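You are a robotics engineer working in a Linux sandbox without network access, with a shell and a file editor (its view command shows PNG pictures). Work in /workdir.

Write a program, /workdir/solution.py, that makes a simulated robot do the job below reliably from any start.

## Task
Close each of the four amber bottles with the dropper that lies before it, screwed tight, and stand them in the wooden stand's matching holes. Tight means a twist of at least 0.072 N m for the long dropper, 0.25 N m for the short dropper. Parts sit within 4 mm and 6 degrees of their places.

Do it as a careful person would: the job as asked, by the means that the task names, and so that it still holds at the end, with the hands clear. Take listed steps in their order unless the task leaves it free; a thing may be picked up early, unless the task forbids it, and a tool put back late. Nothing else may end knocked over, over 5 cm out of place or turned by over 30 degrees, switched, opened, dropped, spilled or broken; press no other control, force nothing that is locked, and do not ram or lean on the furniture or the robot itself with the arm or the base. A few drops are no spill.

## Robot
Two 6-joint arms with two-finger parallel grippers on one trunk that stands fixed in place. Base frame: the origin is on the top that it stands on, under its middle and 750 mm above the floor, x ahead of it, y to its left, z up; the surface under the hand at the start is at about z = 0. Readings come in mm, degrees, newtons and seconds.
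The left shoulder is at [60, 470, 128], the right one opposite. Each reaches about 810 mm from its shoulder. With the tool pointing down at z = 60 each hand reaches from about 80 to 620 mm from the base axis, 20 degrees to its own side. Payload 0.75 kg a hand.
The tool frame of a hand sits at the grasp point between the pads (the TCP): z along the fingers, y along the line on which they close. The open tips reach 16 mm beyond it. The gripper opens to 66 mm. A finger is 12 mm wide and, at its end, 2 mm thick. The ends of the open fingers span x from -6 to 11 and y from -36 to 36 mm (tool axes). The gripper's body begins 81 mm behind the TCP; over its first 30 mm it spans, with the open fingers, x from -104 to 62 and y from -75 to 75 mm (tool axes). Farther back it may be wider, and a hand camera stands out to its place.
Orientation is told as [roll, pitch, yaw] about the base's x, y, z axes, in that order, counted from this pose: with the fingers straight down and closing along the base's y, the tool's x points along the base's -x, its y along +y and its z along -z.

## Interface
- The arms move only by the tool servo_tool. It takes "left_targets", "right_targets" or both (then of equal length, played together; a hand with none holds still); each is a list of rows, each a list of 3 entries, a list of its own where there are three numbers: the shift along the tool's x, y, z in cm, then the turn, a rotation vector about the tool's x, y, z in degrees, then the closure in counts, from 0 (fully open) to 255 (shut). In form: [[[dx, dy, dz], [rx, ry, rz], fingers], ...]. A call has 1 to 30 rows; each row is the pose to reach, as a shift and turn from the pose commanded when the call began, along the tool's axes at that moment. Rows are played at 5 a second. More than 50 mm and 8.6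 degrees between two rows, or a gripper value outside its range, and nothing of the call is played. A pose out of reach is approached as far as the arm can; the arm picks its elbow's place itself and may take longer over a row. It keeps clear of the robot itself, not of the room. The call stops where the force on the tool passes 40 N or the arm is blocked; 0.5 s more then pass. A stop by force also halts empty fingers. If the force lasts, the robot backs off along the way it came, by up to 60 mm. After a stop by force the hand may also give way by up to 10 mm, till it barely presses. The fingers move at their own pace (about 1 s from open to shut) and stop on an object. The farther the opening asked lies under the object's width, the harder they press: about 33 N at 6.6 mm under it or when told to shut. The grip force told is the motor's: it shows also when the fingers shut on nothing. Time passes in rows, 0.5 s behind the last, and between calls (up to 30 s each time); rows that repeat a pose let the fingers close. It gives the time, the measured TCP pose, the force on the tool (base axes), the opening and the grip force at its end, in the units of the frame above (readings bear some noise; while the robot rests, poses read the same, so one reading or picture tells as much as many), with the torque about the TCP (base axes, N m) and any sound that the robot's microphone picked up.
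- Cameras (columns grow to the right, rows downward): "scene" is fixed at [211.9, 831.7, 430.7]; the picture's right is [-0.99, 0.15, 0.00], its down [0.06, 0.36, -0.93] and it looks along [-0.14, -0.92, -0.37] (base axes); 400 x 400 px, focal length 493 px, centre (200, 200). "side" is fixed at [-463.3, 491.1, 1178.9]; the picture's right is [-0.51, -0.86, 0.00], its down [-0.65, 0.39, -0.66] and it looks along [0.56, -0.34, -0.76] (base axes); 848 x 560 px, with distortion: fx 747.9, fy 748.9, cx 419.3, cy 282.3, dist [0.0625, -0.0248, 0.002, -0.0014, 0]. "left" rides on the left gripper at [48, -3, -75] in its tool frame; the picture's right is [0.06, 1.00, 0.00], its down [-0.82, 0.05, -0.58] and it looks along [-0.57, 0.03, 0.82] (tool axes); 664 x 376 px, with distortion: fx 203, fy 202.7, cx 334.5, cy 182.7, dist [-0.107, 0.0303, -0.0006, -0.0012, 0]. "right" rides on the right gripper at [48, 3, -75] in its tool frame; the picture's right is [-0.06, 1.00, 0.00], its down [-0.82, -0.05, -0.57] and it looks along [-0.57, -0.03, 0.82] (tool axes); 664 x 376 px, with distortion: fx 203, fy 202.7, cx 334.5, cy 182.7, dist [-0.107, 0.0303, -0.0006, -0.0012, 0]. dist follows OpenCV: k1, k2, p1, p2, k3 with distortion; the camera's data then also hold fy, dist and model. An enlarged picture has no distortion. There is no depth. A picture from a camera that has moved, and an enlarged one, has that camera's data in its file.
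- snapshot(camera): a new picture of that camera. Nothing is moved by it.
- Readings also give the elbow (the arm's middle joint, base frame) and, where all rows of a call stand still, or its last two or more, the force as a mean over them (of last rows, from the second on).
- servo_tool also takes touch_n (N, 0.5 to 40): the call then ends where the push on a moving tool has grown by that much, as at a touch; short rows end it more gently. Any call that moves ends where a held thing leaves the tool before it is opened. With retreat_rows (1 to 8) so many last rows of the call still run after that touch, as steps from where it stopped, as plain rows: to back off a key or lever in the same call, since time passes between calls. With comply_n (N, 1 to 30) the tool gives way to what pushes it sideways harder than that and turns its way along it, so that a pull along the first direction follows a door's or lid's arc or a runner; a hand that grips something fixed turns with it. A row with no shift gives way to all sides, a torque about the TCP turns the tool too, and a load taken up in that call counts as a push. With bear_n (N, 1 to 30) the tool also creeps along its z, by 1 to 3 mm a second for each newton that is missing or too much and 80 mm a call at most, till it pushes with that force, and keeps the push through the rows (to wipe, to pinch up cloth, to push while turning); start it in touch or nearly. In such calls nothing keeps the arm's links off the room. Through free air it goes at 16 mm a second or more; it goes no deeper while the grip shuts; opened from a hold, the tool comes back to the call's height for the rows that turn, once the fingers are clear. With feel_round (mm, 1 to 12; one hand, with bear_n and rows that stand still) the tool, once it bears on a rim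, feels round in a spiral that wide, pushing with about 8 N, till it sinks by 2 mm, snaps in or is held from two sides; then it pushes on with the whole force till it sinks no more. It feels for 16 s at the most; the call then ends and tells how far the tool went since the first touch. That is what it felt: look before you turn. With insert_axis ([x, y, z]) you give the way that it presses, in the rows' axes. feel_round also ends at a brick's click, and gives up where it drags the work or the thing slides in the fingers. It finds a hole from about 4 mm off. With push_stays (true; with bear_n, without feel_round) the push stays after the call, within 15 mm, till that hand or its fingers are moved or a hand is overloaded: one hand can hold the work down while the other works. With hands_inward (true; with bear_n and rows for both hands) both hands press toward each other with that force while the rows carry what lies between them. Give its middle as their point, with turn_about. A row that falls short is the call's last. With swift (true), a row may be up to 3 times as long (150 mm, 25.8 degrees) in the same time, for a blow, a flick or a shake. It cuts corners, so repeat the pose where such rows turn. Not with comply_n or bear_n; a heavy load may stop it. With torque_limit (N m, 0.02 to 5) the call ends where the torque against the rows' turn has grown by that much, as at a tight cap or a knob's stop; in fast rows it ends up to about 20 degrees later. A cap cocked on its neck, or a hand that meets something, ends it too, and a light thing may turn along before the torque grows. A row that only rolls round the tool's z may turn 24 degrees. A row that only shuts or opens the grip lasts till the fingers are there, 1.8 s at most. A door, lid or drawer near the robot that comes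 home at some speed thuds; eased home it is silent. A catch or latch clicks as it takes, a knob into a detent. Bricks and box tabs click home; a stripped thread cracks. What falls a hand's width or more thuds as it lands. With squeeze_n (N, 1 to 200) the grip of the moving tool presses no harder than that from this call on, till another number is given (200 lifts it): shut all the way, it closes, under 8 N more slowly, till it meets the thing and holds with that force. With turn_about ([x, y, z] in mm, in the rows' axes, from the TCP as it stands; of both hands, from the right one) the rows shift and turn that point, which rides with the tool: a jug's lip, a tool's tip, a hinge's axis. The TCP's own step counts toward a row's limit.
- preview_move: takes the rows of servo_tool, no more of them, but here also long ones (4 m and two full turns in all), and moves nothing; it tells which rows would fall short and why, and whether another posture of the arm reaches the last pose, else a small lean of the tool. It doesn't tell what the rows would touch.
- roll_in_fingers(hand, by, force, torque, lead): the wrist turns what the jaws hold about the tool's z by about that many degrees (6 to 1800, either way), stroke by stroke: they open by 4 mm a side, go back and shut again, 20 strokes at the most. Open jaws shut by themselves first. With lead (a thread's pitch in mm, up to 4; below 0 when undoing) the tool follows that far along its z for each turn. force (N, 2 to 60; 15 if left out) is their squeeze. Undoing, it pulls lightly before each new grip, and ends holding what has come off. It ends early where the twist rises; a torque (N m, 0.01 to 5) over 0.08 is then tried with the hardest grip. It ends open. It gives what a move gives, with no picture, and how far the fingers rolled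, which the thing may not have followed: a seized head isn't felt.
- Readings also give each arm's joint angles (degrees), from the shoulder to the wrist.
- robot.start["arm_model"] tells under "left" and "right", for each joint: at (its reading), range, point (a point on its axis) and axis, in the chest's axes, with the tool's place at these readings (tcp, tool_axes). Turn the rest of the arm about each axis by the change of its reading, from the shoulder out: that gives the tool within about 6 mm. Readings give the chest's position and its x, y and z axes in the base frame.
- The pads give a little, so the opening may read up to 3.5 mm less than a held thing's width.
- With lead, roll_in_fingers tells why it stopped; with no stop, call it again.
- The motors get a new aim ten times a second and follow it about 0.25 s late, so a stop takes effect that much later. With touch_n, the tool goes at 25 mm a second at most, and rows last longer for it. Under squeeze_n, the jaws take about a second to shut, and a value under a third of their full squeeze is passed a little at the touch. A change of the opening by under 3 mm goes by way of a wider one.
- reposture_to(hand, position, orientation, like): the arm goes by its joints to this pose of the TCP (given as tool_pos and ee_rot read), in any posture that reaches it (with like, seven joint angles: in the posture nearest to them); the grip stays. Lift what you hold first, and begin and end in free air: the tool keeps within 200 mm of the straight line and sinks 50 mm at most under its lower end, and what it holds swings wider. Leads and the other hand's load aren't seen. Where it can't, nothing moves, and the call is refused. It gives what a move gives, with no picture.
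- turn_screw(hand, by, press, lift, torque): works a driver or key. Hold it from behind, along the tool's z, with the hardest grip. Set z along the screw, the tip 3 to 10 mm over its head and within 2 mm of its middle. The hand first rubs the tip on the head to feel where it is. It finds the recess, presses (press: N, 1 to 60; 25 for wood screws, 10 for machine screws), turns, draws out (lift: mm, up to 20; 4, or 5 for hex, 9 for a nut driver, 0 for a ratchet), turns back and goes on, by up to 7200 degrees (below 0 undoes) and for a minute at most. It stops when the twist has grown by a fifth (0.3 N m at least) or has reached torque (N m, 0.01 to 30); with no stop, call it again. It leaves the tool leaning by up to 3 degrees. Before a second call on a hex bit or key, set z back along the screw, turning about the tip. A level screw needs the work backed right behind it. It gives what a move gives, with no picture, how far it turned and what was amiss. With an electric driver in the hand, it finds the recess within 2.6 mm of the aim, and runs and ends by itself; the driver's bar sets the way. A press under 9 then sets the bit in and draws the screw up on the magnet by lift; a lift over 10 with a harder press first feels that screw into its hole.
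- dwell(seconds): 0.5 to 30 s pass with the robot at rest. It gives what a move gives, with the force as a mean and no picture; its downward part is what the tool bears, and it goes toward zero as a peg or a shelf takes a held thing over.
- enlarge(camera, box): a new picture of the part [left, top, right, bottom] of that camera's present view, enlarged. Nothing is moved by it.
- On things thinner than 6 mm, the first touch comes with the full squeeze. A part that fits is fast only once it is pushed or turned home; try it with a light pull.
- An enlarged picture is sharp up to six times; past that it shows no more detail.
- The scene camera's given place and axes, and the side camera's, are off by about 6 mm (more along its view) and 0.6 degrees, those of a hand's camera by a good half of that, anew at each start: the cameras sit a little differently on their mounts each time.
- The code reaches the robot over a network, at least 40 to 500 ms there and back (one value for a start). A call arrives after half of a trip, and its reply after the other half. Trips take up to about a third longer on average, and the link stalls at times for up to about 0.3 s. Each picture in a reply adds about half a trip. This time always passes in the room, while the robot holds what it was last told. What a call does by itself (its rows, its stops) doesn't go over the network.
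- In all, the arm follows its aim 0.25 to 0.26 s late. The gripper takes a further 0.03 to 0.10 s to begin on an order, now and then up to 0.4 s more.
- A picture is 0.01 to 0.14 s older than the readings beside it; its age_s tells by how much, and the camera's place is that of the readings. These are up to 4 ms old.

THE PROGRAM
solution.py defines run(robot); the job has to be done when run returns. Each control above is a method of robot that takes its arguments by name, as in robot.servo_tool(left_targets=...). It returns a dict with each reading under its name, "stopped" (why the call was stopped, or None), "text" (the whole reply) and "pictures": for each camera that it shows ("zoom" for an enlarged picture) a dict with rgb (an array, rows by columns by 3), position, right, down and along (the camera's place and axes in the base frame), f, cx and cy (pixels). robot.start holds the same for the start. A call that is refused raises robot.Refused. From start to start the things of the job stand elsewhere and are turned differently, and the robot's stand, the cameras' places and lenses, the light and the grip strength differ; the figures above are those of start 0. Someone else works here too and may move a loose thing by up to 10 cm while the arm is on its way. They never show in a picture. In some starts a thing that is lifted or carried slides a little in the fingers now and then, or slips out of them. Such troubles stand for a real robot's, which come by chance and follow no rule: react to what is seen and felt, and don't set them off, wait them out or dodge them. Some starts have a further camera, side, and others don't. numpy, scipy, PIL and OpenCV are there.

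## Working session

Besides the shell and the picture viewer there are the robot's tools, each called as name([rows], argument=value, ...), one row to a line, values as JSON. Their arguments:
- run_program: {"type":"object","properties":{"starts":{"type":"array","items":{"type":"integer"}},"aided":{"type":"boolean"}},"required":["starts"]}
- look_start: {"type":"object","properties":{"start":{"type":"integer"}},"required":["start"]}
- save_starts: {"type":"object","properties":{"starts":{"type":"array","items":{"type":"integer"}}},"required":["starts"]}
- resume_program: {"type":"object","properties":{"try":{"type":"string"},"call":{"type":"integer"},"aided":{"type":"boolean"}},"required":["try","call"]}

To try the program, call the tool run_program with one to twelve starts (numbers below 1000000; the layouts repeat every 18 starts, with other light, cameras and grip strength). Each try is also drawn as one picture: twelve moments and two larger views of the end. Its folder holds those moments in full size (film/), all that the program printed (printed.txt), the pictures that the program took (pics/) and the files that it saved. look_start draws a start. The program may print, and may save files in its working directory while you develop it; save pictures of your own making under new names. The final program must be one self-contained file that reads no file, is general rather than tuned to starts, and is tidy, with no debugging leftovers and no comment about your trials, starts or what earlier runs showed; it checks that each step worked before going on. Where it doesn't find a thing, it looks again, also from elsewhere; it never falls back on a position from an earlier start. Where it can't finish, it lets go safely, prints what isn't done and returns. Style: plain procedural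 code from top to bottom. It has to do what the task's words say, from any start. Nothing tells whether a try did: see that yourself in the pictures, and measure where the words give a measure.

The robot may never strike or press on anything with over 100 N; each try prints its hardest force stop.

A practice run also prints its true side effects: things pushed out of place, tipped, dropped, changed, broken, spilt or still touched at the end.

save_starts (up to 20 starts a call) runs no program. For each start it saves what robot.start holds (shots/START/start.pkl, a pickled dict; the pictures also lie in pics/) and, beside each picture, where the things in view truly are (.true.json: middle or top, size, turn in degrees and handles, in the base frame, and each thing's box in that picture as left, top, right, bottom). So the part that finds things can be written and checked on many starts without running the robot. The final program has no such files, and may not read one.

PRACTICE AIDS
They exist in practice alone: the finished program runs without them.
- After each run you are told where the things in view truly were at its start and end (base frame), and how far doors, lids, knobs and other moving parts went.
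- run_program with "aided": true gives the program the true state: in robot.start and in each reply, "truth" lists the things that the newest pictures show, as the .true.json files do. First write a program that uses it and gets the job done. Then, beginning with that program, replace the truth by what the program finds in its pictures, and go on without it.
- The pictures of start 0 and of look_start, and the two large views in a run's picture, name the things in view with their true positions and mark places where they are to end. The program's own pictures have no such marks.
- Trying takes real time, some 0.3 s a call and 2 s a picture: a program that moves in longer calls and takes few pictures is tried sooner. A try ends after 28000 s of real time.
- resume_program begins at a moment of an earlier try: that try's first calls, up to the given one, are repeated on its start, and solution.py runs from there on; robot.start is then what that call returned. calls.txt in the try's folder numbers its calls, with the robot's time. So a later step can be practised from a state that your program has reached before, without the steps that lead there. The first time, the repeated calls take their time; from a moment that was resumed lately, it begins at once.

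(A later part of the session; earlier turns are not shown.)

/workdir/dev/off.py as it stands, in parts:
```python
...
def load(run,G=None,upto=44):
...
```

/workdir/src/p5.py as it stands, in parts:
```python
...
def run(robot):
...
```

```bash
cd /workdir && cat > /tmp/m2.py <<'E'
import pickle,glob,numpy as np
np.set_printoptions(precision=1,suppress=True,linewidth=200)
for s,lo,hi in ((30,220,231),(24,341,351),(37,638,646)):
    log=pickle.load(open(f'/workdir/runs/012_start{s}/log.pkl','rb'))
    for m in pickle.load(open(f'/workdir/runs/012_start{s}/moves.pkl','rb')):
        if lo<=m.n<=hi: print(s,m.n,m.who[:12],m.rows,'goal',m.goal,'want',m.goal-m.q0,'err',m.q1-m.goal,m.err,log[m.n][2][m.arm+'_contact_force'])
    if s==30: print(log[231][2]['text'][-400:])
M=[m for f in sorted(glob.glob('/workdir/runs/012*/moves.pkl')) for m in pickle.load(open(f,'rb'))]
print([(m.run[9:],m.n,m.who[:6],round(m.err[2])) for m in M if 'pick' in m.who and abs(m.err[2])>5.5 and m.run!='012_start30'])
E
python3 /tmp/m2.py
```

```text
30 220 put_in_stand 1 goal [ 45.7  21.8  72.3  -3.1  86.7 -46. ] want [-0.2 -0.8 -2.7  0.   2.9 -0.1] err [-0.   0.1  0.   0.1  0.2 -0.1] [-0.5 -0.5 -0.6] [-0.2, 1.2, -4.0]
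30 221 travel/park 10 goal [ 21.  -17.7 100.2  -3.3  98.5  -0.2] want [-24.6 -39.5  27.9  -0.3  11.6  45.9] err [-0.9 -0.8 -0.1  0.6 -0.1 -0.8] [-0.8 -1.3  3.1] [3.7, 2.0, 3.0]
30 222 travel/pick 22 goal [ -4.1 -12.  123.2 -11.4  95.7 158.4] want [ 15.7   6.7  22.5 -11.2  -1.5 156.2] err [ 0.4  0.4 -0.2  0.1 -0.   0.5] [ 1.3  1.2 -0.3] [0.2, 0.5, 3.5]
30 224 pick/next_st 2 goal [ -4.1  -7.9 128.5 -11.3  86.6 160.4] want [-0.3  3.6  5.4 -0.1 -9.1  1.5] err [-0.5 -0.   0.2 -0.1 -0.1 -0.3] [-1.2 -1.6 -0.6] [1.2, 0.5, 1.9]
30 227 pick/next_st 1 goal [ -4.2  -5.7 131.3 -11.5  81.7 161.3] want [ 0.4  2.   2.5 -0.  -4.7  1.2] err [-0.4 -1.4 -2.1 -0.   3.8 -1. ] [ 1.6 -1.2 15.2] [0.3, -0.1, 3.5]
30 228 settle/pick 1 goal [ -4.2  -5.7 131.3 -11.5  81.7 161.3] want [ 0.4  1.4  2.1  0.  -3.8  1. ] err [-0.5 -1.4 -2.   0.   3.7 -1.1] [ 1.1 -1.3 14.6] [0.3, -0.9, 2.6]
30 229 settle/pick 1 goal [ -4.2  -5.7 131.3 -11.5  81.7 161.3] want [ 0.5  1.4  2.  -0.  -3.7  1.1] err [-0.5 -1.4 -2.   0.   3.6 -1.1] [ 1.  -1.3 14.5] [0.8, 0.2, 3.3]
30 230 settle/pick 1 goal [ -4.2  -5.7 131.3 -11.5  81.7 161.3] want [ 0.5  1.4  2.  -0.  -3.6  1.1] err [-0.5 -1.4 -2.   0.   3.6 -1.1] [ 0.9 -1.3 14.4] [0.3, -0.5, 2.4]
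30 231 pick/next_st 4 goal [ -4.2  -2.  133.6 -11.7  75.8 162.6] want [ 0.5  5.2  4.3 -0.3 -9.6  2.5] err [-0.5 -5.2 -4.3  0.3  9.6 -2.5] [ 0.9 -1.3 38. ] [0.7, -0.3, 2.6]
[-2.7, 0.3, 20.6]
right_contact_force: [1.6, 1.4, 1.0]
right_torque: [-0.03, -0.09, -0.01]
right_gripper_width: 38.0
right_grasp_force: 0.0
right_joint angles: [20.2, -29.9, 0.0, 111.7, -2.7, 98.4, -0.9]
right_elbow: [-30.7, -506.6, 418.3]
left joints allow a turn about the tool's z of: [10.0, -10.0]
chest position: [-0.1, 0.1, 127.9]
chest axes: [[1.0, 0.0, 0.0], [0.0, 1.0, 0.0], [0.0, 0.0, 1.0]]
24 341 travel/park 16 goal [-20.2 -18.  100.4   0.5  96.6  -1.8] want [ 43.7 -65.4  56.2  -0.    9.1  -0.3] err [ 1.9 -0.8  0.1 -1.5  0.1  1.5] [-1.6  2.3  2.7] [4.5, -0.6, 2.9]
24 342 travel/pick 26 goal [63.1 46.7 41.2  2.1 90.7 12.2] want [ 76.4  48.5 -95.9 -80.4  -8.7 151.7] err [ 0.5 -0.1  0.4 -0.6 -0.3  0.2] [-2.9  0.8 -1. ] [-5.7, -8.0, -3.3]
24 345 pick/next_st 1 goal [63.1 46.7 46.8  2.1 85.  12.2] want [-0.5  0.1  5.4  0.7 -5.2 -0.4] err [-0.4 -0.  -0.4  0.   0.3 -0. ] [ 3.4 -1.3  2. ] [2.0, 2.0, 4.6]
24 347 pick/next_st 1 goal [63.4 48.1 47.1  2.1 83.2 12.5] want [ 0.7  1.4  0.7 -0.1 -2.1  0.4] err [ 0.2  0.3 -0.3  0.1  0.2 -0.3] [-1.4  1.1 -1.4] [-0.3, -1.3, 3.1]
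24 348 settle/pick 1 goal [63.4 48.1 47.1  2.1 83.2 12.5] want [-0.2 -0.3  0.3 -0.1 -0.2  0.3] err [-0.1  0.3  0.4 -0.1 -0.2  0.1] [ 0.5 -1.6 -5.1] [6.6, 12.7, 0.3]
24 349 settle/pick 1 goal [63.4 48.1 47.1  2.1 83.2 12.5] want [ 0.1 -0.3 -0.4  0.1  0.2 -0.1] err [ 0.   0.3 -0.1 -0.1  0.2  0. ] [ 0.  -0.3 -2. ] [0.7, 2.2, -4.6]
24 350 settle/pick 1 goal [63.4 48.1 47.1  2.1 83.2 12.5] want [-0.  -0.3  0.1  0.1 -0.2 -0. ] err [ 0.1 -0.1  0.3 -0.  -0.4  0. ] [-0.3  0.4 -0.5] [6.7, 14.5, 0.4]
24 351 pick/next_st 4 goal [63.4 49.6 52.2  2.1 76.7 12.5] want [-0.1  1.5  4.8  0.  -6.2 -0. ] err [ 0.  -1.1  0.2  0.2  0.2 -0.3] [-1.   0.2  9. ] [-0.2, -0.2, 3.1]
37 638 stand_by/nex 1 goal [ 11.4  -0.5 136.  -80.4  99.9 136.6] want [-0.1 -0.1 -0.5  0.8 -0.6 -0.6] err [ 0.2 -0.1  0.1  0.1  0.  -0.3] [-0.1  0.5  0.1] [0.1, 0.6, -4.1]
37 639 travel/pick 12 goal [64.7 45.8 51.5  1.3 82.6 80.8] want [ -0.7  12.5   7.5   0.3 -19.9  82. ] err [0.1 0.2 0.1 0.3 0.  0.1] [-1.9  0.4 -2.1] [-3.6, -5.2, 0.7]
37 641 pick/next_st 1 goal [64.7 47.  55.3  1.3 77.7 80.8] want [-0.1  1.   3.6 -0.3 -4.9 -0.1] err [-0.  -0.2  0.1 -0.   0.1 -0.2] [ 0.  -0.4  1.6] [0.8, 1.5, 3.1]
37 643 pick/next_st 2 goal [64.5 48.6 58.6  1.3 72.7 79. ] want [-0.3  1.8  3.3  0.  -5.1 -1.6] err [-0.2  0.4 -0.8 -0.   0.4  0.1] [2.6 0.8 0.1] [0.7, 1.2, 2.3]
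37 644 settle/pick 1 goal [64.5 48.6 58.6  1.3 72.7 79. ] want [ 0.2 -0.4  0.8  0.  -0.4 -0.1] err [-0.1  0.4  0.6 -0.  -0.4 -0.3] [-0.4 -2.2 -6.2] [5.6, 10.9, -1.1]
37 645 settle/pick 1 goal [64.5 48.6 58.6  1.3 72.7 79. ] want [ 0.1 -0.4 -0.6  0.   0.4  0.3] err [ 0.  -0.   0.1 -0.  -0.1  0.3] [-0.3  0.2 -0.2] [0.9, 1.6, -3.7]
37 646 pick/next_st 3 goal [64.5 50.2 60.4  1.3 69.3 79. ] want [-0.   1.7  1.7  0.  -3.3 -0.3] err [ 0.1 -0.4 -1.   0.   0.8 -0.1] [0.5 3.2 8.2] [0.3, 1.9, 2.6]
[('21', 196, 'pick/n', -6), ('21', 198, 'pick/n', 6), ('21', 547, 'pick/n', -6), ('24', 194, 'pick/n', -6), ('24', 351, 'pick/n', 9), ('24', 365, 'pick/n', -7), ('24', 375, 'pick/n', -9), ('24', 552, 'pick/n', -6), ('27', 599, 'pick/n', -10), ('27', 602, 'pick/n', 7), ('27', 634, 'pick/n', -7), ('29', 200, 'pick/n', -10), ('32', 197, 'pick/n', -6), ('32', 199, 'pick/n', 6), ('32', 227, 'travel', -7), ('32', 382, 'travel', -7), ('32', 387, 'pick/n', 6), ('32', 705, 'pick/n', -6), ('35', 194, 'pick/n', -6), ('35', 409, 'pick/n', -6), ('37', 438, 'pick/n', -7), ('37', 644, 'settle', -6), ('37', 646, 'pick/n', 8), ('40', 200, 'pick/n', -8), ('40', 204, 'settle', 8), ('40', 386, 'travel', -7), ('40', 391, 'pick/n', 6), ('43', 574, 'pick/n', -6), ('49', 406, 'pick/n', -9), ('49', 429, 'pick/n', -9)]
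```

```bash
cd /workdir && wc -l src/*.py && cat src/p1.py
```

```text
  219 src/p1.py
  422 src/p2.py
  237 src/p3.py
  219 src/p4.py
  425 src/p5.py
 1522 total
"""Closes four dropper bottles and stands them in their wooden stand.

Two hands cannot both reach a small bottle on the table, so each one is closed in the air: the
worker hand gives it to the holder hand, fetches the dropper, sets it in and screws it tight.
Poses are 4x4 matrices in the base frame; lengths are in mm and angles in degrees.
"""
from types import SimpleNamespace

import cv2
import numpy as np
from numpy.linalg import inv, norm
from scipy.ndimage import gaussian_filter1d, map_coordinates
from scipy.optimize import least_squares
from scipy.spatial.transform import Rotation

X, Y, Z = np.eye(3)
DOWN = np.diag([-1.0, 1.0, -1.0])

# The arm. Joints: waist, shoulder, elbow, forearm roll, wrist, hand roll.
UPPER_ARM, FOREARM, HAND = 305.9, 300.0, 199.7
LOWEST = np.array([-170, -85, 12, -168, 20, -170])
HIGHEST = np.array([170, 76, 150, 168, 122, 170])
SLACK = np.array([0.1, 0.5, 0.35, 0.11, 0.11, 0.14])  # how far friction keeps a joint behind its aim
OPEN, TIPS = 66.0, 16.0

world = SimpleNamespace()


class Trouble(Exception):
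    """A step did not work."""


# ---------------------------------------------------------------- geometry

def unit(vectors):
    return vectors / (norm(vectors, axis=-1, keepdims=True) + 1e-12)


def turn(vector):
    return cv2.Rodrigues(np.radians(np.array(vector, float)))[0]


def turn_of(axes):
    return Rotation.from_matrix(axes).as_rotvec(degrees=True)


def frame(place, axes=np.eye(3)):
    pose = np.eye(4)
    pose[:3, :3], pose[:3, 3] = axes, place
    return pose


def carry(pose, points):
    return np.asarray(points) @ pose[:3, :3].T + pose[:3, 3]


def raised(pose, height):
    return frame(height * Z) @ pose


def bearing(vector):
    return np.degrees(np.arctan2(vector[1], vector[0]))


def angle_between(a, b):
    return np.degrees(np.arctan2(norm(np.cross(a, b)), a @ b))


def pointing(azimuth, pitch=90, roll=0):
    """Tool axes that point along an azimuth, `pitch` below the horizontal."""
    return turn(azimuth * Z) @ turn((90 + pitch) * Y) @ turn(roll * Z)


def forward(arm, q):
    """The TCP's pose at joint angles q."""
    waist, forearm = turn(q[0] * Z), turn((q[1] + q[2]) * Y)
    wrist = arm.shoulder + waist @ (UPPER_ARM * turn(q[1] * Y)[:, 2] + FOREARM * forearm[:, 2])
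    axes = waist @ forearm @ turn(q[3] * Z) @ turn(q[4] * Y) @ turn(q[5] * Z)
    return frame(wrist + HAND * axes[:, 2], axes)


def joints_for(arm, pose):
    """The joint angles of a pose, with the elbow up and the wrist bent forward."""
    wrist = pose[:3, 3] - HAND * pose[:3, 2] - arm.shoulder
    cosine = (wrist @ wrist - UPPER_ARM ** 2 - FOREARM ** 2) / (2 * UPPER_ARM * FOREARM)
    elbow = np.arccos(np.clip(cosine, -1, 1))
    shoulder = (np.arctan2(norm(wrist[:2]), wrist[2])
                - np.arctan2(FOREARM * np.sin(elbow), UPPER_ARM + FOREARM * np.cos(elbow)))
    rest = (turn(bearing(wrist) * Z) @ turn(np.degrees(shoulder + elbow) * Y)).T @ pose[:3, :3]
    return np.array([bearing(wrist), np.degrees(shoulder), np.degrees(elbow), bearing(rest[:, 2]),
                     angle_between(rest[:, 2], Z), bearing([-rest[2, 0], rest[2, 1]])])


def within_reach(arm, pose, margin=0):
    q = joints_for(arm, pose) - arm.offset
    return bool(np.all((q > LOWEST + margin) & (q < HIGHEST - margin)))


# ---------------------------------------------------------------- moving

def note(reply):
    """Keeps the readings of a reply."""
    for arm in world.arms:
        axes = Rotation.from_euler('xyz', reply[arm.name + '_ee_rot'], degrees=True).as_matrix()
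        arm.read = joints_for(arm, frame(reply[arm.name + '_tool_pos'], axes @ DOWN))
        arm.width = reply[arm.name + '_gripper_width']
    return reply


def servo(arm, rows, **options):
    """Plays rows of (shift, turn) from the pose commanded last. Checks that nothing held was lost."""
    rows = [[(np.array(shift) / 10).tolist(), np.array(swivel, float).tolist(), arm.grip] for shift, swivel in rows]
    reply = note(world.robot.servo_tool(**{arm.name + '_targets': rows}, **options))
    if reply['stopped']:
        arm.side = np.zeros(6)
    for hand in world.arms:
        if hand.load and hand.width < 8:
            lost, hand.load = hand.load, None
            lost.pose, lost.missing = tool(hand) @ hand.hold, other(hand).load is not lost
            raise Trouble(f'the {hand.name} hand lost the {lost.name}')
    return reply


def other(arm):
    return world.arms[arm is world.arms[0]]


def tool(arm):
    """Where the TCP truly is: the readings, corrected by the calibration."""
    return forward(arm, arm.read + arm.offset)


def steps_between(a, b, stride):
    shift, swivel = norm(b[:3, 3] - a[:3, 3]), norm(turn_of(a[:3, :3].T @ b[:3, :3]))
    return int(max(shift / stride, swivel / 7.5)) + 1


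def play(arm, path):
    """Leads the arm through a list of joint angles, aiming each joint ahead by its slack."""
    while path:
        q, side = arm.read, arm.side
        aim = q + SLACK * side
        back, rows = inv(forward(arm, aim)), []
        while path and len(rows) < 22:
            goal, path = path[0] - arm.offset, path[1:]
            side = np.clip(side + (goal - q) / 0.04, -1, 1)
            q, last, aim = goal, aim, goal + SLACK * side
            count = steps_between(forward(arm, last), forward(arm, aim), 45)
            for between in np.linspace(last, aim, count + 1)[1:]:
                step = back @ forward(arm, between)
                rows.append((step[:3, 3], turn_of(step[:3, :3])))
        arm.side = side
        if servo(arm, rows + rows[-1:] * (0 if path else 2))['stopped']:
            raise Trouble(f'the {arm.name} arm was stopped')


def glide(arm, pose, stride=30):
    """Moves the TCP along a straight line, `stride` mm a row. Tells how far short of the pose it ends."""
    start = tool(arm)
    shift, swivel = pose[:3, 3] - start[:3, 3], turn_of(pose[:3, :3] @ start[:3, :3].T)
    parts = np.linspace(0, 1, steps_between(start, pose, stride) + 1)[1:]
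    poses = [frame(start[:3, 3] + part * shift, turn(part * swivel) @ start[:3, :3]) for part in parts]
    play(arm, [joints_for(arm, between) for between in poses])
    return norm(tool(arm)[:3, 3] - pose[:3, 3])


def joint_path(arm, start, end):
    count = 1
    while True:
        path = list(np.linspace(start, end, count + 1))
        poses = [forward(arm, q) for q in path]
        if all(steps_between(a, b, 36) == 1 for a, b in zip(poses, poses[1:])):
            return path[1:]
        count += 1 + count // 8


def swing(arm, *poses):
    """Moves through free air joint by joint, by way of the given poses."""
    stops = [arm.read + arm.offset] + [joints_for(arm, pose) for pose in poses]
    play(arm, [q for a, b in zip(stops, stops[1:]) for q in joint_path(arm, a, b)])
    if norm(tool(arm)[:3, 3] - poses[-1][:3, 3]) > 20:
        raise Trouble(f'the {arm.name} arm was held up on its way')


def settle(arm, pose, tolerance=1.0):
    """Works off what friction has left of a move in free air."""
    for _ in range(3):
        error = inv(tool(arm)) @ pose
        if norm(error[:3, 3]) < tolerance and norm(turn_of(error[:3, :3])) < 0.6 * tolerance:
            return
        glide(arm, pose)


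def touch_down(arm, pose, level):
    """Lowers the hand from a pose in short steps till its load bears on something, then eases off.

    `level` tells how high the load is; its value at the touch is given back.
    """
    levels = [level()]
    while len(levels) < 3 or (levels[-2] - levels[-1] > 2.5 and len(levels) < 9):
        if len(levels) > 2:
            pose = tool(arm)
        glide(arm, raised(pose, tool(arm)[2, 3] - pose[2, 3] - 6), stride=4)
        levels.append(level())
    dbg(' touch', np.array(levels))
    glide(arm, raised(tool(arm), max(10 - levels[-3] + levels[-1], 0)), stride=4)
    return levels[-1]


def roll(arm, angle, pace=23, press=0, **options):
    """Rolls the hand to an angle of its last joint, `pace` degrees a row, pressed `press` mm ahead."""
    parts = np.linspace(0, angle - arm.read[5], int(abs(angle - arm.read[5]) / pace) + 2)
    return servo(arm, [(press * Z, part * Z) for part in parts], **options)


def fingers(arm, opening, squeeze=200):
    """Sets the fingers' opening; 0 shuts them on what is between them."""
    arm.grip = max(int(round(255 * (1 - opening / OPEN))), 0)
    servo(arm, np.zeros((2, 2, 3)), squeeze_n=squeeze)
```

```bash
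cd /workdir && cat src/p2.py
```

```text
# ---------------------------------------------------------------- shapes

def bottle_outline(radius, height, heel, shoulder_height, shoulder_width):
    """Radius over height of a dropper bottle, from its foot to its lip."""
    arc = np.radians(np.linspace(0, 90, 5))
    foot = np.c_[radius - heel + heel * np.sin(arc), heel - heel * np.cos(arc)]
    shoulder = np.c_[radius - shoulder_width + shoulder_width * np.cos(arc),
                     height - 18.3 - shoulder_height + shoulder_height * np.sin(arc)]
    neck = np.array([[9.7, -16.3], [9.7, -14.3], [8.7, -13.3], [8.7, -2.5], [7.9, 0], [0, 0]])
    return np.vstack([[0, 0], foot, shoulder, neck + [0, height]])


# A shape's z is its axis. A bottle starts at its foot, a dropper's cap at the collar's open end.
SHAPES = {
    'large': bottle_outline(21, 111, 4.5, 11, 11),
    'slim': bottle_outline(12.4, 58, 2.5, 4.5, 4),
    'squat': bottle_outline(14, 56.5, 2.5, 6, 5.5),
    'cap': np.array([[0, 0], [9.7, 0], [10.3, 0.7], [10.3, 15.7], [9.7, 16.7], [7.7, 16.9], [7.5, 18.5],
                     [5.05, 19.3], [5.05, 25.5], [5.9, 32], [5.9, 35.5], [5.2, 38], [3, 39.3], [0, 39.6]]),
}
COLLAR = 16.6
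RESTING, SCREWED = 9.5, 13  # how far the collar reaches down over the lip
STEM_RADIUS, SHORT_STEM, LONG_STEM = 3.1, 36, 89.5
# The stand, from the middle of its underside: its half sizes and height, and its holes along x.
STAND = np.array([107, 32, 24])
HOLES = [('large', 75.5, 22.05), ('slim', 23.2, 13.3), ('squat', -27, 15.15), ('squat', -77, 15.15)]
HOLE_FLOOR = 6


def height_of(kind):
    return SHAPES[kind][-1, 1]


def radius_of(kind):
    return SHAPES[kind][:, 0].max()


def contour(kind, eye):
    """Points and normals of a shape's outer contour as seen from `eye`, all in the shape's frame."""
    r, z = SHAPES[kind].T
    length = np.hypot(np.diff(r), np.diff(z))
    out, up = np.diff(z) / length, -np.diff(r) / length
    away, rows = norm(eye[:2]) + 1e-6, []
    for i in range(len(length)):
        cosine = (out[i] * r[i] - up[i] * (eye[2] - z[i])) / (out[i] * away + 1e-9)
        if abs(cosine) < 1:
            count = int(length[i]) + 1
            for part in (np.arange(count) + 0.5) / count:
                rows += [[r[i] + part * (r[i + 1] - r[i]), z[i] + part * (z[i + 1] - z[i]),
                          sign * np.arccos(cosine), out[i], up[i]] for sign in (-1, 1)]
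        if i and out[i - 1] * up[i] > up[i - 1] * out[i]:
            for angle in np.linspace(-np.pi, np.pi, int(6.3 * r[i]) + 4, endpoint=False):
                a, b = (out[k] * (away * np.cos(angle) - r[i]) + up[k] * (eye[2] - z[i]) for k in (i - 1, i))
                if a * b < 0:
                    part = a / (a - b)
                    rows.append([r[i], z[i], angle, out[i - 1] + part * (out[i] - out[i - 1]),
                                 up[i - 1] + part * (up[i] - up[i - 1])])
    radius, height, angle, outward, upward = np.array(rows).T
    angle = angle + np.arctan2(eye[1], eye[0])
    points = np.c_[radius * np.cos(angle), radius * np.sin(angle), height]
    normals = unit(np.c_[outward * np.cos(angle), outward * np.sin(angle), upward])
    rays = ((points + 0.3 * normals)[:, None]
            + unit(points - eye)[:, None] * np.linspace(-z[-1], z[-1], 161)[:, None])
    free = np.all(norm(rays[..., :2], axis=2) >= np.interp(rays[..., 2], z, r, 0, 0), axis=1)
    return points[free], normals[free]


# ---------------------------------------------------------------- pictures

WIDE = [70, 0, 594, 296]
FINGERTIPS = [215, 85, 455, 220]
# How a thing shows from afar: the height of its patch's middle, and the patch's least and greatest area.
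PATCHES = {'cap': (8, 300, 1050), 'small': (25, 420, 1750), 'large': (55, 1750, 6500)}


def camera_frame(picture):
    axes = np.array([picture['right'], picture['down'], picture['along']]).T
    return frame(picture['position'], Rotation.from_matrix(axes).as_matrix())


def look(arm, box):
    """An enlarged picture from a hand's camera, with its brightness and its amber tint."""
    picture = world.robot.enlarge(camera=arm.name, box=[float(edge) for edge in box])['pictures']['zoom']
    arm.read = joints_for(arm, camera_frame(picture) @ inv(arm.told_mount))
    rgb = cv2.GaussianBlur(picture['rgb'].astype(np.float32), (0, 0), 0.7)
    total = rgb.sum(axis=2) + 30
    return SimpleNamespace(arm=arm, read=arm.read, pose=tool(arm) @ arm.mount, f=picture['f'],
                           centre=np.array([picture['cx'], picture['cy']]) - 0.5, bright=rgb.mean(axis=2),
                           amber=(rgb[..., 0] - rgb[..., 2]) / total, red=(rgb[..., 0] - rgb[..., 1]) / total)


def look_at(arm, points, margin):
    """A picture enlarged so that it just holds the points and `margin` mm round them."""
    local = carry(inv(tool(arm) @ arm.mount), points)
    local = np.vstack([local + margin * way for way in (X, -X, Y, -Y)])
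    local[:, 2] = np.maximum(local[:, 2], 0.4 * norm(local[:, :2], axis=1))
    spots = cv2.projectPoints(local, np.zeros(3), np.zeros(3), arm.lens, arm.distortion)[0][:, 0]
    half = np.maximum(np.ptp(spots, axis=0) / 2, 32)
    middle = np.clip((spots.min(axis=0) + spots.max(axis=0)) / 2, 0, arm.size)
    return look(arm, np.r_[np.maximum(middle - half, 0), np.minimum(middle + half, arm.size)])


def pixels(view, points):
    local = carry(inv(view.pose), points)
    return local[..., :2] / np.maximum(local[..., 2:], 1) * view.f + view.centre


def on_level(view, spot, height):
    """The point at a given height that a pixel shows."""
    ray = view.pose[:3, :3] @ np.r_[(spot - view.centre) / view.f, 1]
    return view.pose[:3, 3] + ray * (height - view.pose[2, 3]) / min(ray[2], -1e-6)


def sample(image, spots):
    return map_coordinates(image, [spots[..., 1], spots[..., 0]], order=1, mode='nearest')


def in_picture(view, spots, border=3):
    return np.all((spots > border) & (spots < np.array(view.bright.shape[::-1]) - 1 - border), axis=-1)


def cover(view, kind):
    """How much each pixel looks like a cap or like a bottle: about 1 on it and 0 beside it."""
    tint = view.amber - view.arm.table_amber
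    if kind == 'cap':
        return np.clip(1.25 - view.bright / (0.6 * view.arm.table_bright), 0, 1) * np.clip(2.5 - tint / 0.06, 0, 1)
    return np.clip(tint / 0.13, 0, 1) * np.clip(view.bright / (0.15 * view.arm.table_bright) - 1, 0, 1)


def wooden(view):
    """Which pixels are redder than amber glass."""
    tint = view.amber - view.arm.table_amber
    return (tint > 0.08) & (view.red - view.arm.table_red > 0.44 * tint)


def find_edges(image, spots, normals, reach):
    """How far along each normal the image falls most clearly, and by how much."""
    steps = np.arange(-reach - 4, reach + 4.1, 0.5)
    values = sample(image, spots[:, None] + normals[:, None] * steps[:, None])
    fall, steps = values[:, :-14] - values[:, 14:], steps[7:-7]
    slope = np.maximum(-np.gradient(values, axis=1)[:, 7:-7], 0)
    merit = fall * np.sqrt(gaussian_filter1d(slope, 1.5, axis=1)) * np.exp(-0.2 * (steps / reach) ** 2)
    best = merit.argmax(axis=1)
    weights = slope ** 2 * (np.abs(steps - steps[best][:, None]) <= 2) + 1e-12
    return (weights * steps).sum(axis=1) / weights.sum(axis=1), fall[np.arange(len(best)), best]


def robust_fit(misses, spread, start, scale):
    """The parameters that make `misses` small, ignoring outliers; `spread` is their prior about 0."""
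    x = np.array(start, float)
    for width in (4, 4, 2, 2, 2):
        miss = misses(x) / scale
        slopes = np.array([misses(x + step) / scale - miss for step in 0.01 * np.eye(len(x))]).T / 0.01
        weighted = slopes.T / (1 + (miss / width) ** 2) / 9
        x -= np.linalg.solve(weighted @ slopes + np.diag(spread ** -2.0), weighted @ miss + x / spread ** 2)
    return x


def silhouette(view, kind, pose, scale):
    angles = np.linspace(0, 2 * np.pi, 24, endpoint=False)
    rings = [pixels(view, carry(pose, np.c_[r * np.cos(angles), r * np.sin(angles), np.full(24, z)]))
             for r, z in SHAPES[kind]]
    mask = np.zeros(np.round(np.array(view.bright.shape) * scale).astype(int), np.float32)
    for a, b in zip(rings, rings[1:]):
        corners = np.clip(np.vstack([a, b]) * scale * 8, -1e5, 1e5).astype(np.int32)
        cv2.fillConvexPoly(mask, cv2.convexHull(corners), 1.0, shift=3)
    return mask


def slide_onto(view, kind, pose, span):
    """The shift, up to `span` mm, that lays a shape best over its likeness in the picture; its score."""
    depth = carry(inv(view.pose) @ pose, height_of(kind) / 2 * Z)[2]
    pad = int(span * view.f / max(depth, 30) / 4) + 1
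    image = cv2.resize(cover(view, kind), None, fx=0.25, fy=0.25, interpolation=cv2.INTER_AREA) - 0.5
    mask = silhouette(view, kind, pose, 0.25)
    scores = cv2.matchTemplate(np.pad(image.astype(np.float32), pad),
                               2 * mask - cv2.dilate(mask, np.ones((7, 7))), cv2.TM_CCORR)
    _, score, _, spot = cv2.minMaxLoc(scores)
    return view.pose[:3, :2] @ (np.array(spot) - pad) * 4 * depth / view.f, score


def fit_shape(view, kind, guess, spread, pivot=None, span=0, foot=False):
    """Lays a shape's contour on the picture. Gives its pose and the share of the contour that fits.

    `spread` tells how far the guess may be off: along the shape's x, y and z at the height
    `pivot` on its axis, and in its tilt about x and y. With `foot` only a bottle's foot is
    fitted, seen from above against wood: there the glass mirrors the light.
    """
    pivot = (height_of(kind) / 2 if pivot is None else pivot) * Z
    spread, image = np.r_[spread, 0.4], np.log(view.bright + 8) - 3 * view.red if foot else cover(view, kind)
    if kind == 'cap':
        gloss = 2 * int(2 * view.f / norm(guess[:3, 3] - view.pose[:3, 3])) + 1
        image = cv2.morphologyEx(-np.log(view.bright + 0.1 * view.arm.table_bright), cv2.MORPH_CLOSE,
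                                 cv2.getStructuringElement(cv2.MORPH_ELLIPSE, (gloss, gloss)))

    def placed(x):
        return guess @ frame(pivot + x[:3], turn([x[3], x[4], 0])) @ frame(-pivot)

    x = np.zeros(6)
    if span:
        x[:3] = guess[:3, :3].T @ slide_onto(view, kind, guess, span)[0]
    for reach in (24, 16, 10, 6, 4, 3):
        pose = placed(x)
        points, normals = contour(kind, (inv(pose) @ view.pose)[:3, 3])
        if foot:
            points, normals = points[points[:, 2] < 20], normals[points[:, 2] < 20]
        spots = pixels(view, carry(pose, points - x[5] * normals))
        ways = unit((normals @ pose[:3, :3].T @ view.pose[:3, :3])[:, :2])
        offsets, falls = find_edges(image, spots, ways, reach)
        edges = spots + ways * offsets[:, None]
        seen = (falls > 0.3) & in_picture(view, edges)

        def misses(x):
            return ((pixels(view, carry(placed(x), points - x[5] * normals)) - edges) * ways).sum(axis=1)[seen]

        x = robust_fit(misses, spread, x, max(0.7, reach / 6))
    distance = norm(placed(x)[:3, 3] - view.pose[:3, 3])
    return placed(x), np.sum(np.abs(misses(x)) < max(1.5, 0.45 * view.f / distance)) / len(points)


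def stem_contrast(view, cap, start, end):
    """How clearly a glass stem shows along a lying cap's axis between two distances from its collar."""
    along, across = np.meshgrid(np.arange(start, end, 0.5), np.arange(-12, 12, 0.2), indexing='ij')
    best = 0
    for swerve in np.radians(np.arange(-3, 3.1, 0.5)):
        spots = pixels(view, carry(cap, np.stack([0 * along, across + swerve * along, -along], axis=-1)))
        strip = np.log(sample(view.bright, spots) + 5)
        detail = np.median(gaussian_filter1d(strip, 1) - gaussian_filter1d(strip, 8), axis=0)
        best = max(best, np.std(detail[np.abs(across[0]) < STEM_RADIUS + 1.5]))
    return best


def fit_stem(view, ends, swerve, reach):
    """Shifts two points on a held stem sideways onto the light bar that it makes in the picture.

    The first may move by `reach` mm, the second by `swerve` more. Gives them and the bar's clearness.
    """
    across = unit(np.cross(ends[1] - ends[0], ends[0] - view.pose[:3, 3]))
    parts, offsets = np.linspace(0, 1, 50), np.arange(-30, 30.1, 0.1)
    line = np.linspace(*ends, 50)[:, None] + offsets[:, None] * across

    def shade(aside):
        return np.log(sample(view.bright, pixels(view, line + aside * across)) + 0.05 * view.arm.table_bright)

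    steps = [np.tanh(3 * (shade(side * (STEM_RADIUS - 0.4)) - shade(side * (STEM_RADIUS + 0.4)))) for side in (-1, 1)]
    left, right = (np.maximum(step, -0.7 * step) for step in steps)
    bar = (left + right - 0.5 * np.abs(left - right)) / 2
    shifts = np.array([[first, first + more] for first in np.arange(-reach, reach + 0.1, 0.2)
                       for more in np.arange(-swerve, swerve + 0.1, 0.2)])
    columns = np.round((shifts @ [1 - parts, parts] + 30) / 0.1).astype(int)
    scores = bar[np.arange(50), columns].mean(axis=1)
    weights = np.maximum(scores - 0.9 * scores.max(), 0) + 1e-12
    return ends + (weights @ shifts / weights.sum())[:, None] * across, scores.max()


def place_stand(view, around):
    """The stand's rough pose in a picture, by its lit top with the dark holes in it."""
    grid = np.mgrid[-260:260:2, -260:260:2].transpose(2, 1, 0) + around[:2]
    spots = pixels(view, np.dstack([grid, np.full(grid.shape[:2], STAND[2])]))
    wood, bright = (sample(wooden(view) * 1.0, spots) > 0.5) & in_picture(view, spots), sample(view.bright, spots)
    if wood.sum() < 700:
        return None
    top = (wood & (bright > 0.65 * np.percentile(bright[wood], 75))).astype(np.float32)
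    best = (0, None)
    for azimuth in range(0, 360, 4):
        x, y = (np.mgrid[-124:125:2, -124:125:2].transpose(2, 1, 0) @ turn(azimuth * Z)[:2, :2]).transpose(2, 0, 1)
        beyond = np.maximum(np.abs(x) - STAND[0], np.abs(y) - STAND[1])
        template = np.where(beyond < 0, 1, np.where(beyond < 12, -0.5, 0))
        for _, place, radius in HOLES:
            template[np.hypot(x - place, y) < radius] = -1
        _, score, _, (i, k) = cv2.minMaxLoc(cv2.matchTemplate(top, template.astype(np.float32), cv2.TM_CCORR))
        if score > best[0]:
            best = score, frame(np.r_[grid[k + 62, i + 62], 0], turn(azimuth * Z))
    return best[1]


def fit_stand(view, guess):
    """Lays the stand's contour and hole rims on the picture. Gives its pose and the length that fits."""
    corners = np.array([[x, y, z] for x in (-1, 1) for y in (-1, 1) for z in (0, 1)]) * STAND
    hull = corners[cv2.convexHull(pixels(view, carry(guess, corners)).astype(np.float32), returnPoints=False)[:, 0]]
    sides = [np.linspace(a, b, int(norm(b - a) / 2))[1:-1] for a, b in zip(hull, np.roll(hull, -1, axis=0))]
    rims = [np.c_[place + radius * np.cos(angles), radius * np.sin(angles), np.full(len(angles), STAND[2] - 1.5)]
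            for _, place, radius in HOLES for angles in [np.arange(0, 2 * np.pi, 1 / radius)]]
    points = np.vstack(sides + rims)
    ahead = points + 0.01 * np.vstack([np.gradient(line, axis=0) for line in sides + rims])
    inside = np.vstack([np.tile(STAND[2] / 2 * Z, (len(line), 1)) for line in sides]
                       + [np.tile(line.mean(axis=0), (len(line), 1)) for line in rims])
    is_rim = np.arange(len(points)) >= sum(len(line) for line in sides)
    tint = np.clip((view.red - view.arm.table_red) / 0.14, 0, 1)

    def placed(x):
        return frame(x[:3]) @ guess @ frame(np.zeros(3), turn(x[3] * Z))

    x = np.zeros(4)
    for reach in (24, 16, 10, 6, 4, 3):
        spots = pixels(view, carry(placed(x), points))
        ways = unit(pixels(view, carry(placed(x), ahead)) - spots) @ [[0, 1], [-1, 0]]
        ways *= np.sign((ways * (spots - pixels(view, carry(placed(x), inside)))).sum(axis=1))[:, None]
        offsets, falls = np.where(is_rim, find_edges(-np.log(view.bright + 8), spots, ways, reach),
                                  find_edges(tint, spots, ways, reach))
        edges = spots + ways * offsets[:, None]
        seen = (falls > 0.3) & in_picture(view, edges)

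        def misses(x):
            return ((pixels(view, carry(placed(x), points)) - edges) * ways).sum(axis=1)[seen]

        x = robust_fit(misses, np.array([8, 8, 2.5, 4]), x, max(0.7, reach / 6))
    return placed(x), np.sum(np.abs(misses(x)) < 2)


def blobs(view):
    """Amber and black patches on the table that could be bottles or caps."""
    found = []
    for kind in ('squat', 'cap'):
        count, labels = cv2.connectedComponents((cover(view, kind) > 0.5).astype(np.uint8))
        for label in range(1, count):
            rows, columns = np.nonzero(labels == label)
            spots = np.c_[columns, rows]
            local = carry(inv(view.pose), on_level(view, spots.mean(axis=0), 20))
            area = len(rows) * local[2] ** 3 / norm(local) / view.f ** 2
            family = 'cap' if kind == 'cap' else 'large' if area > 1750 else 'small'
            level, least, most = PATCHES[family]
            place = on_level(view, spots.mean(axis=0), level)
            if (len(rows) > 20 and least < area < most and norm(local) < 700 and in_picture(view, spots, 0).all()
                    and -30 < place[0] < 540 and -280 < place[1] < 640
                    and (kind == 'cap' or np.mean(wooden(view)[rows, columns]) < 0.5)):
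                found.append(SimpleNamespace(family=family, view=view, spot=spots.mean(axis=0), place=place))
    return found


# ---------------------------------------------------------------- calibration

def finger_edges(width):
    """Points on the fingertips' contour in the tool frame, and the contour's direction at each."""
    points, ways = [], []
    for side in (-1, 1):
        y = side * width / 2
        for a, b in (([4.65, y, TIPS], [-4.65, y, TIPS]), ([-4.65, y, TIPS], [-8.1, y, TIPS - 20]),
                     ([7.1, y + side * 11.3, TIPS - 14], [4.65, y + side * 3.8, TIPS])):
            points += list(np.linspace(a, b, 14)[1:-1])
            ways += [side * np.subtract(b, a)] * 12
    return np.array(points), np.array(ways)


def locate_camera(arm, views):
    """Finds where the camera sits on the hand from pictures of the open fingertips."""
    points, ways = finger_edges(arm.width)

    def mount(x):
        return frame(x[:3] + TIPS * Z, turn(x[3:])) @ frame(-TIPS * Z)

    x = np.zeros(6)
    for view in views:
        view.pose = arm.told_mount
    for reach in (30, 20, 12, 8, 5, 3):
        found = []
        for view in views:
            spots = pixels(view, carry(inv(mount(x)), points))
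            normals = unit(pixels(view, carry(inv(mount(x)), points + 0.01 * ways)) - spots) @ [[0, 1], [-1, 0]]
            offsets, falls = find_edges(-np.log(view.bright + 8), spots, normals, reach)
            seen = (falls > 0.15) & in_picture(view, spots)
            found.append((view, spots + normals * offsets[:, None], normals, seen))

        def misses(x):
            return np.concatenate([((pixels(view, carry(inv(mount(x)), points)) - edges) * normals).sum(axis=1)[seen]
                                   for view, edges, normals, seen in found])

        x = robust_fit(misses, np.array([6, 6, 6, 0.4, 0.4, 0.4]), x, max(0.5, reach / 8))
    dbg('fingers', x, np.sum(np.abs(misses(x)) < 1.5) / len(points) / len(views))
    if np.sum(np.abs(misses(x)) < 1.5) < 0.4 * len(points) * len(views):
        raise Trouble(f'the {arm.name} camera does not show its fingertips clearly')
    arm.mount = arm.rough_mount = mount(x) @ arm.told_mount


def match(found, marks):
    """Adds each patch to the mark that it shows, allowing for a common shift, or makes it a new mark."""
    def pairs(shift):
        near = sorted((norm((blob.place + shift - mark.place)[:2]), i, k) for i, blob in enumerate(found)
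                      for k, mark in enumerate(marks) if blob.family == mark.family)
        chosen = {}
        for gap, i, k in near:
            if gap < 32 and i not in chosen and all(k != other for other, _ in chosen.values()):
                chosen[i] = k, gap
        return chosen

    shifts = [np.zeros(3)] + [mark.place - blob.place for blob in found for mark in marks
                              if blob.family == mark.family and norm((mark.place - blob.place)[:2]) < 90]
    best = pairs(max(shifts, key=lambda shift: sum(1 - gap / 50 for _, gap in pairs(shift).values())
                     - norm(shift[:2]) / 100))
    for i, blob in enumerate(found):
        if i in best:
            marks[best[i][0]].blobs.append(blob)
        else:
            marks.append(SimpleNamespace(family=blob.family, place=blob.place, blobs=[blob]))


def adjust(marks):
    """Fits the joints' offsets, the cameras' mounts and the marks' places to all sightings."""
    spread = np.tile([1.5, 1.2, 1.2, 3, 2, 4, 0.6, 0.6, 0.6, 0.4, 0.4, 0.4], 2)
    views = list({id(blob.view): blob.view for mark in marks for blob in mark.blobs}.values())
    levels = np.array([PATCHES[mark.family][0] for mark in marks])

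    def errors(x):
        for arm, part in zip(world.arms, x[:24].reshape(2, 12)):
            arm.fitted, arm.offset = part, part[:6]
            arm.mount = frame(part[6:9] + TIPS * Z, turn(part[9:])) @ frame(-TIPS * Z) @ arm.rough_mount
        for view in views:
            view.pose = forward(view.arm, view.read + view.arm.offset) @ view.arm.mount
        misses = []
        for mark, place in zip(marks, x[24:].reshape(-1, 3)):
            mark.place = place
            for blob in mark.blobs:
                distance = norm(place - blob.view.pose[:3, 3])
                miss = (pixels(blob.view, place) - blob.spot) * distance / blob.view.f
                miss /= (1 + distance / 400) * (4 if mark.family == 'large' else 1)
                misses.append(miss / (1 + miss @ miss / 6) ** 0.35)
        return np.r_[np.ravel(misses), x[:24] / spread, (x[26::3] - levels) / 1.5]

    start = np.r_[world.arms[0].fitted, world.arms[1].fitted, np.ravel([mark.place for mark in marks])]
    errors(least_squares(errors, start, max_nfev=8).x)
```

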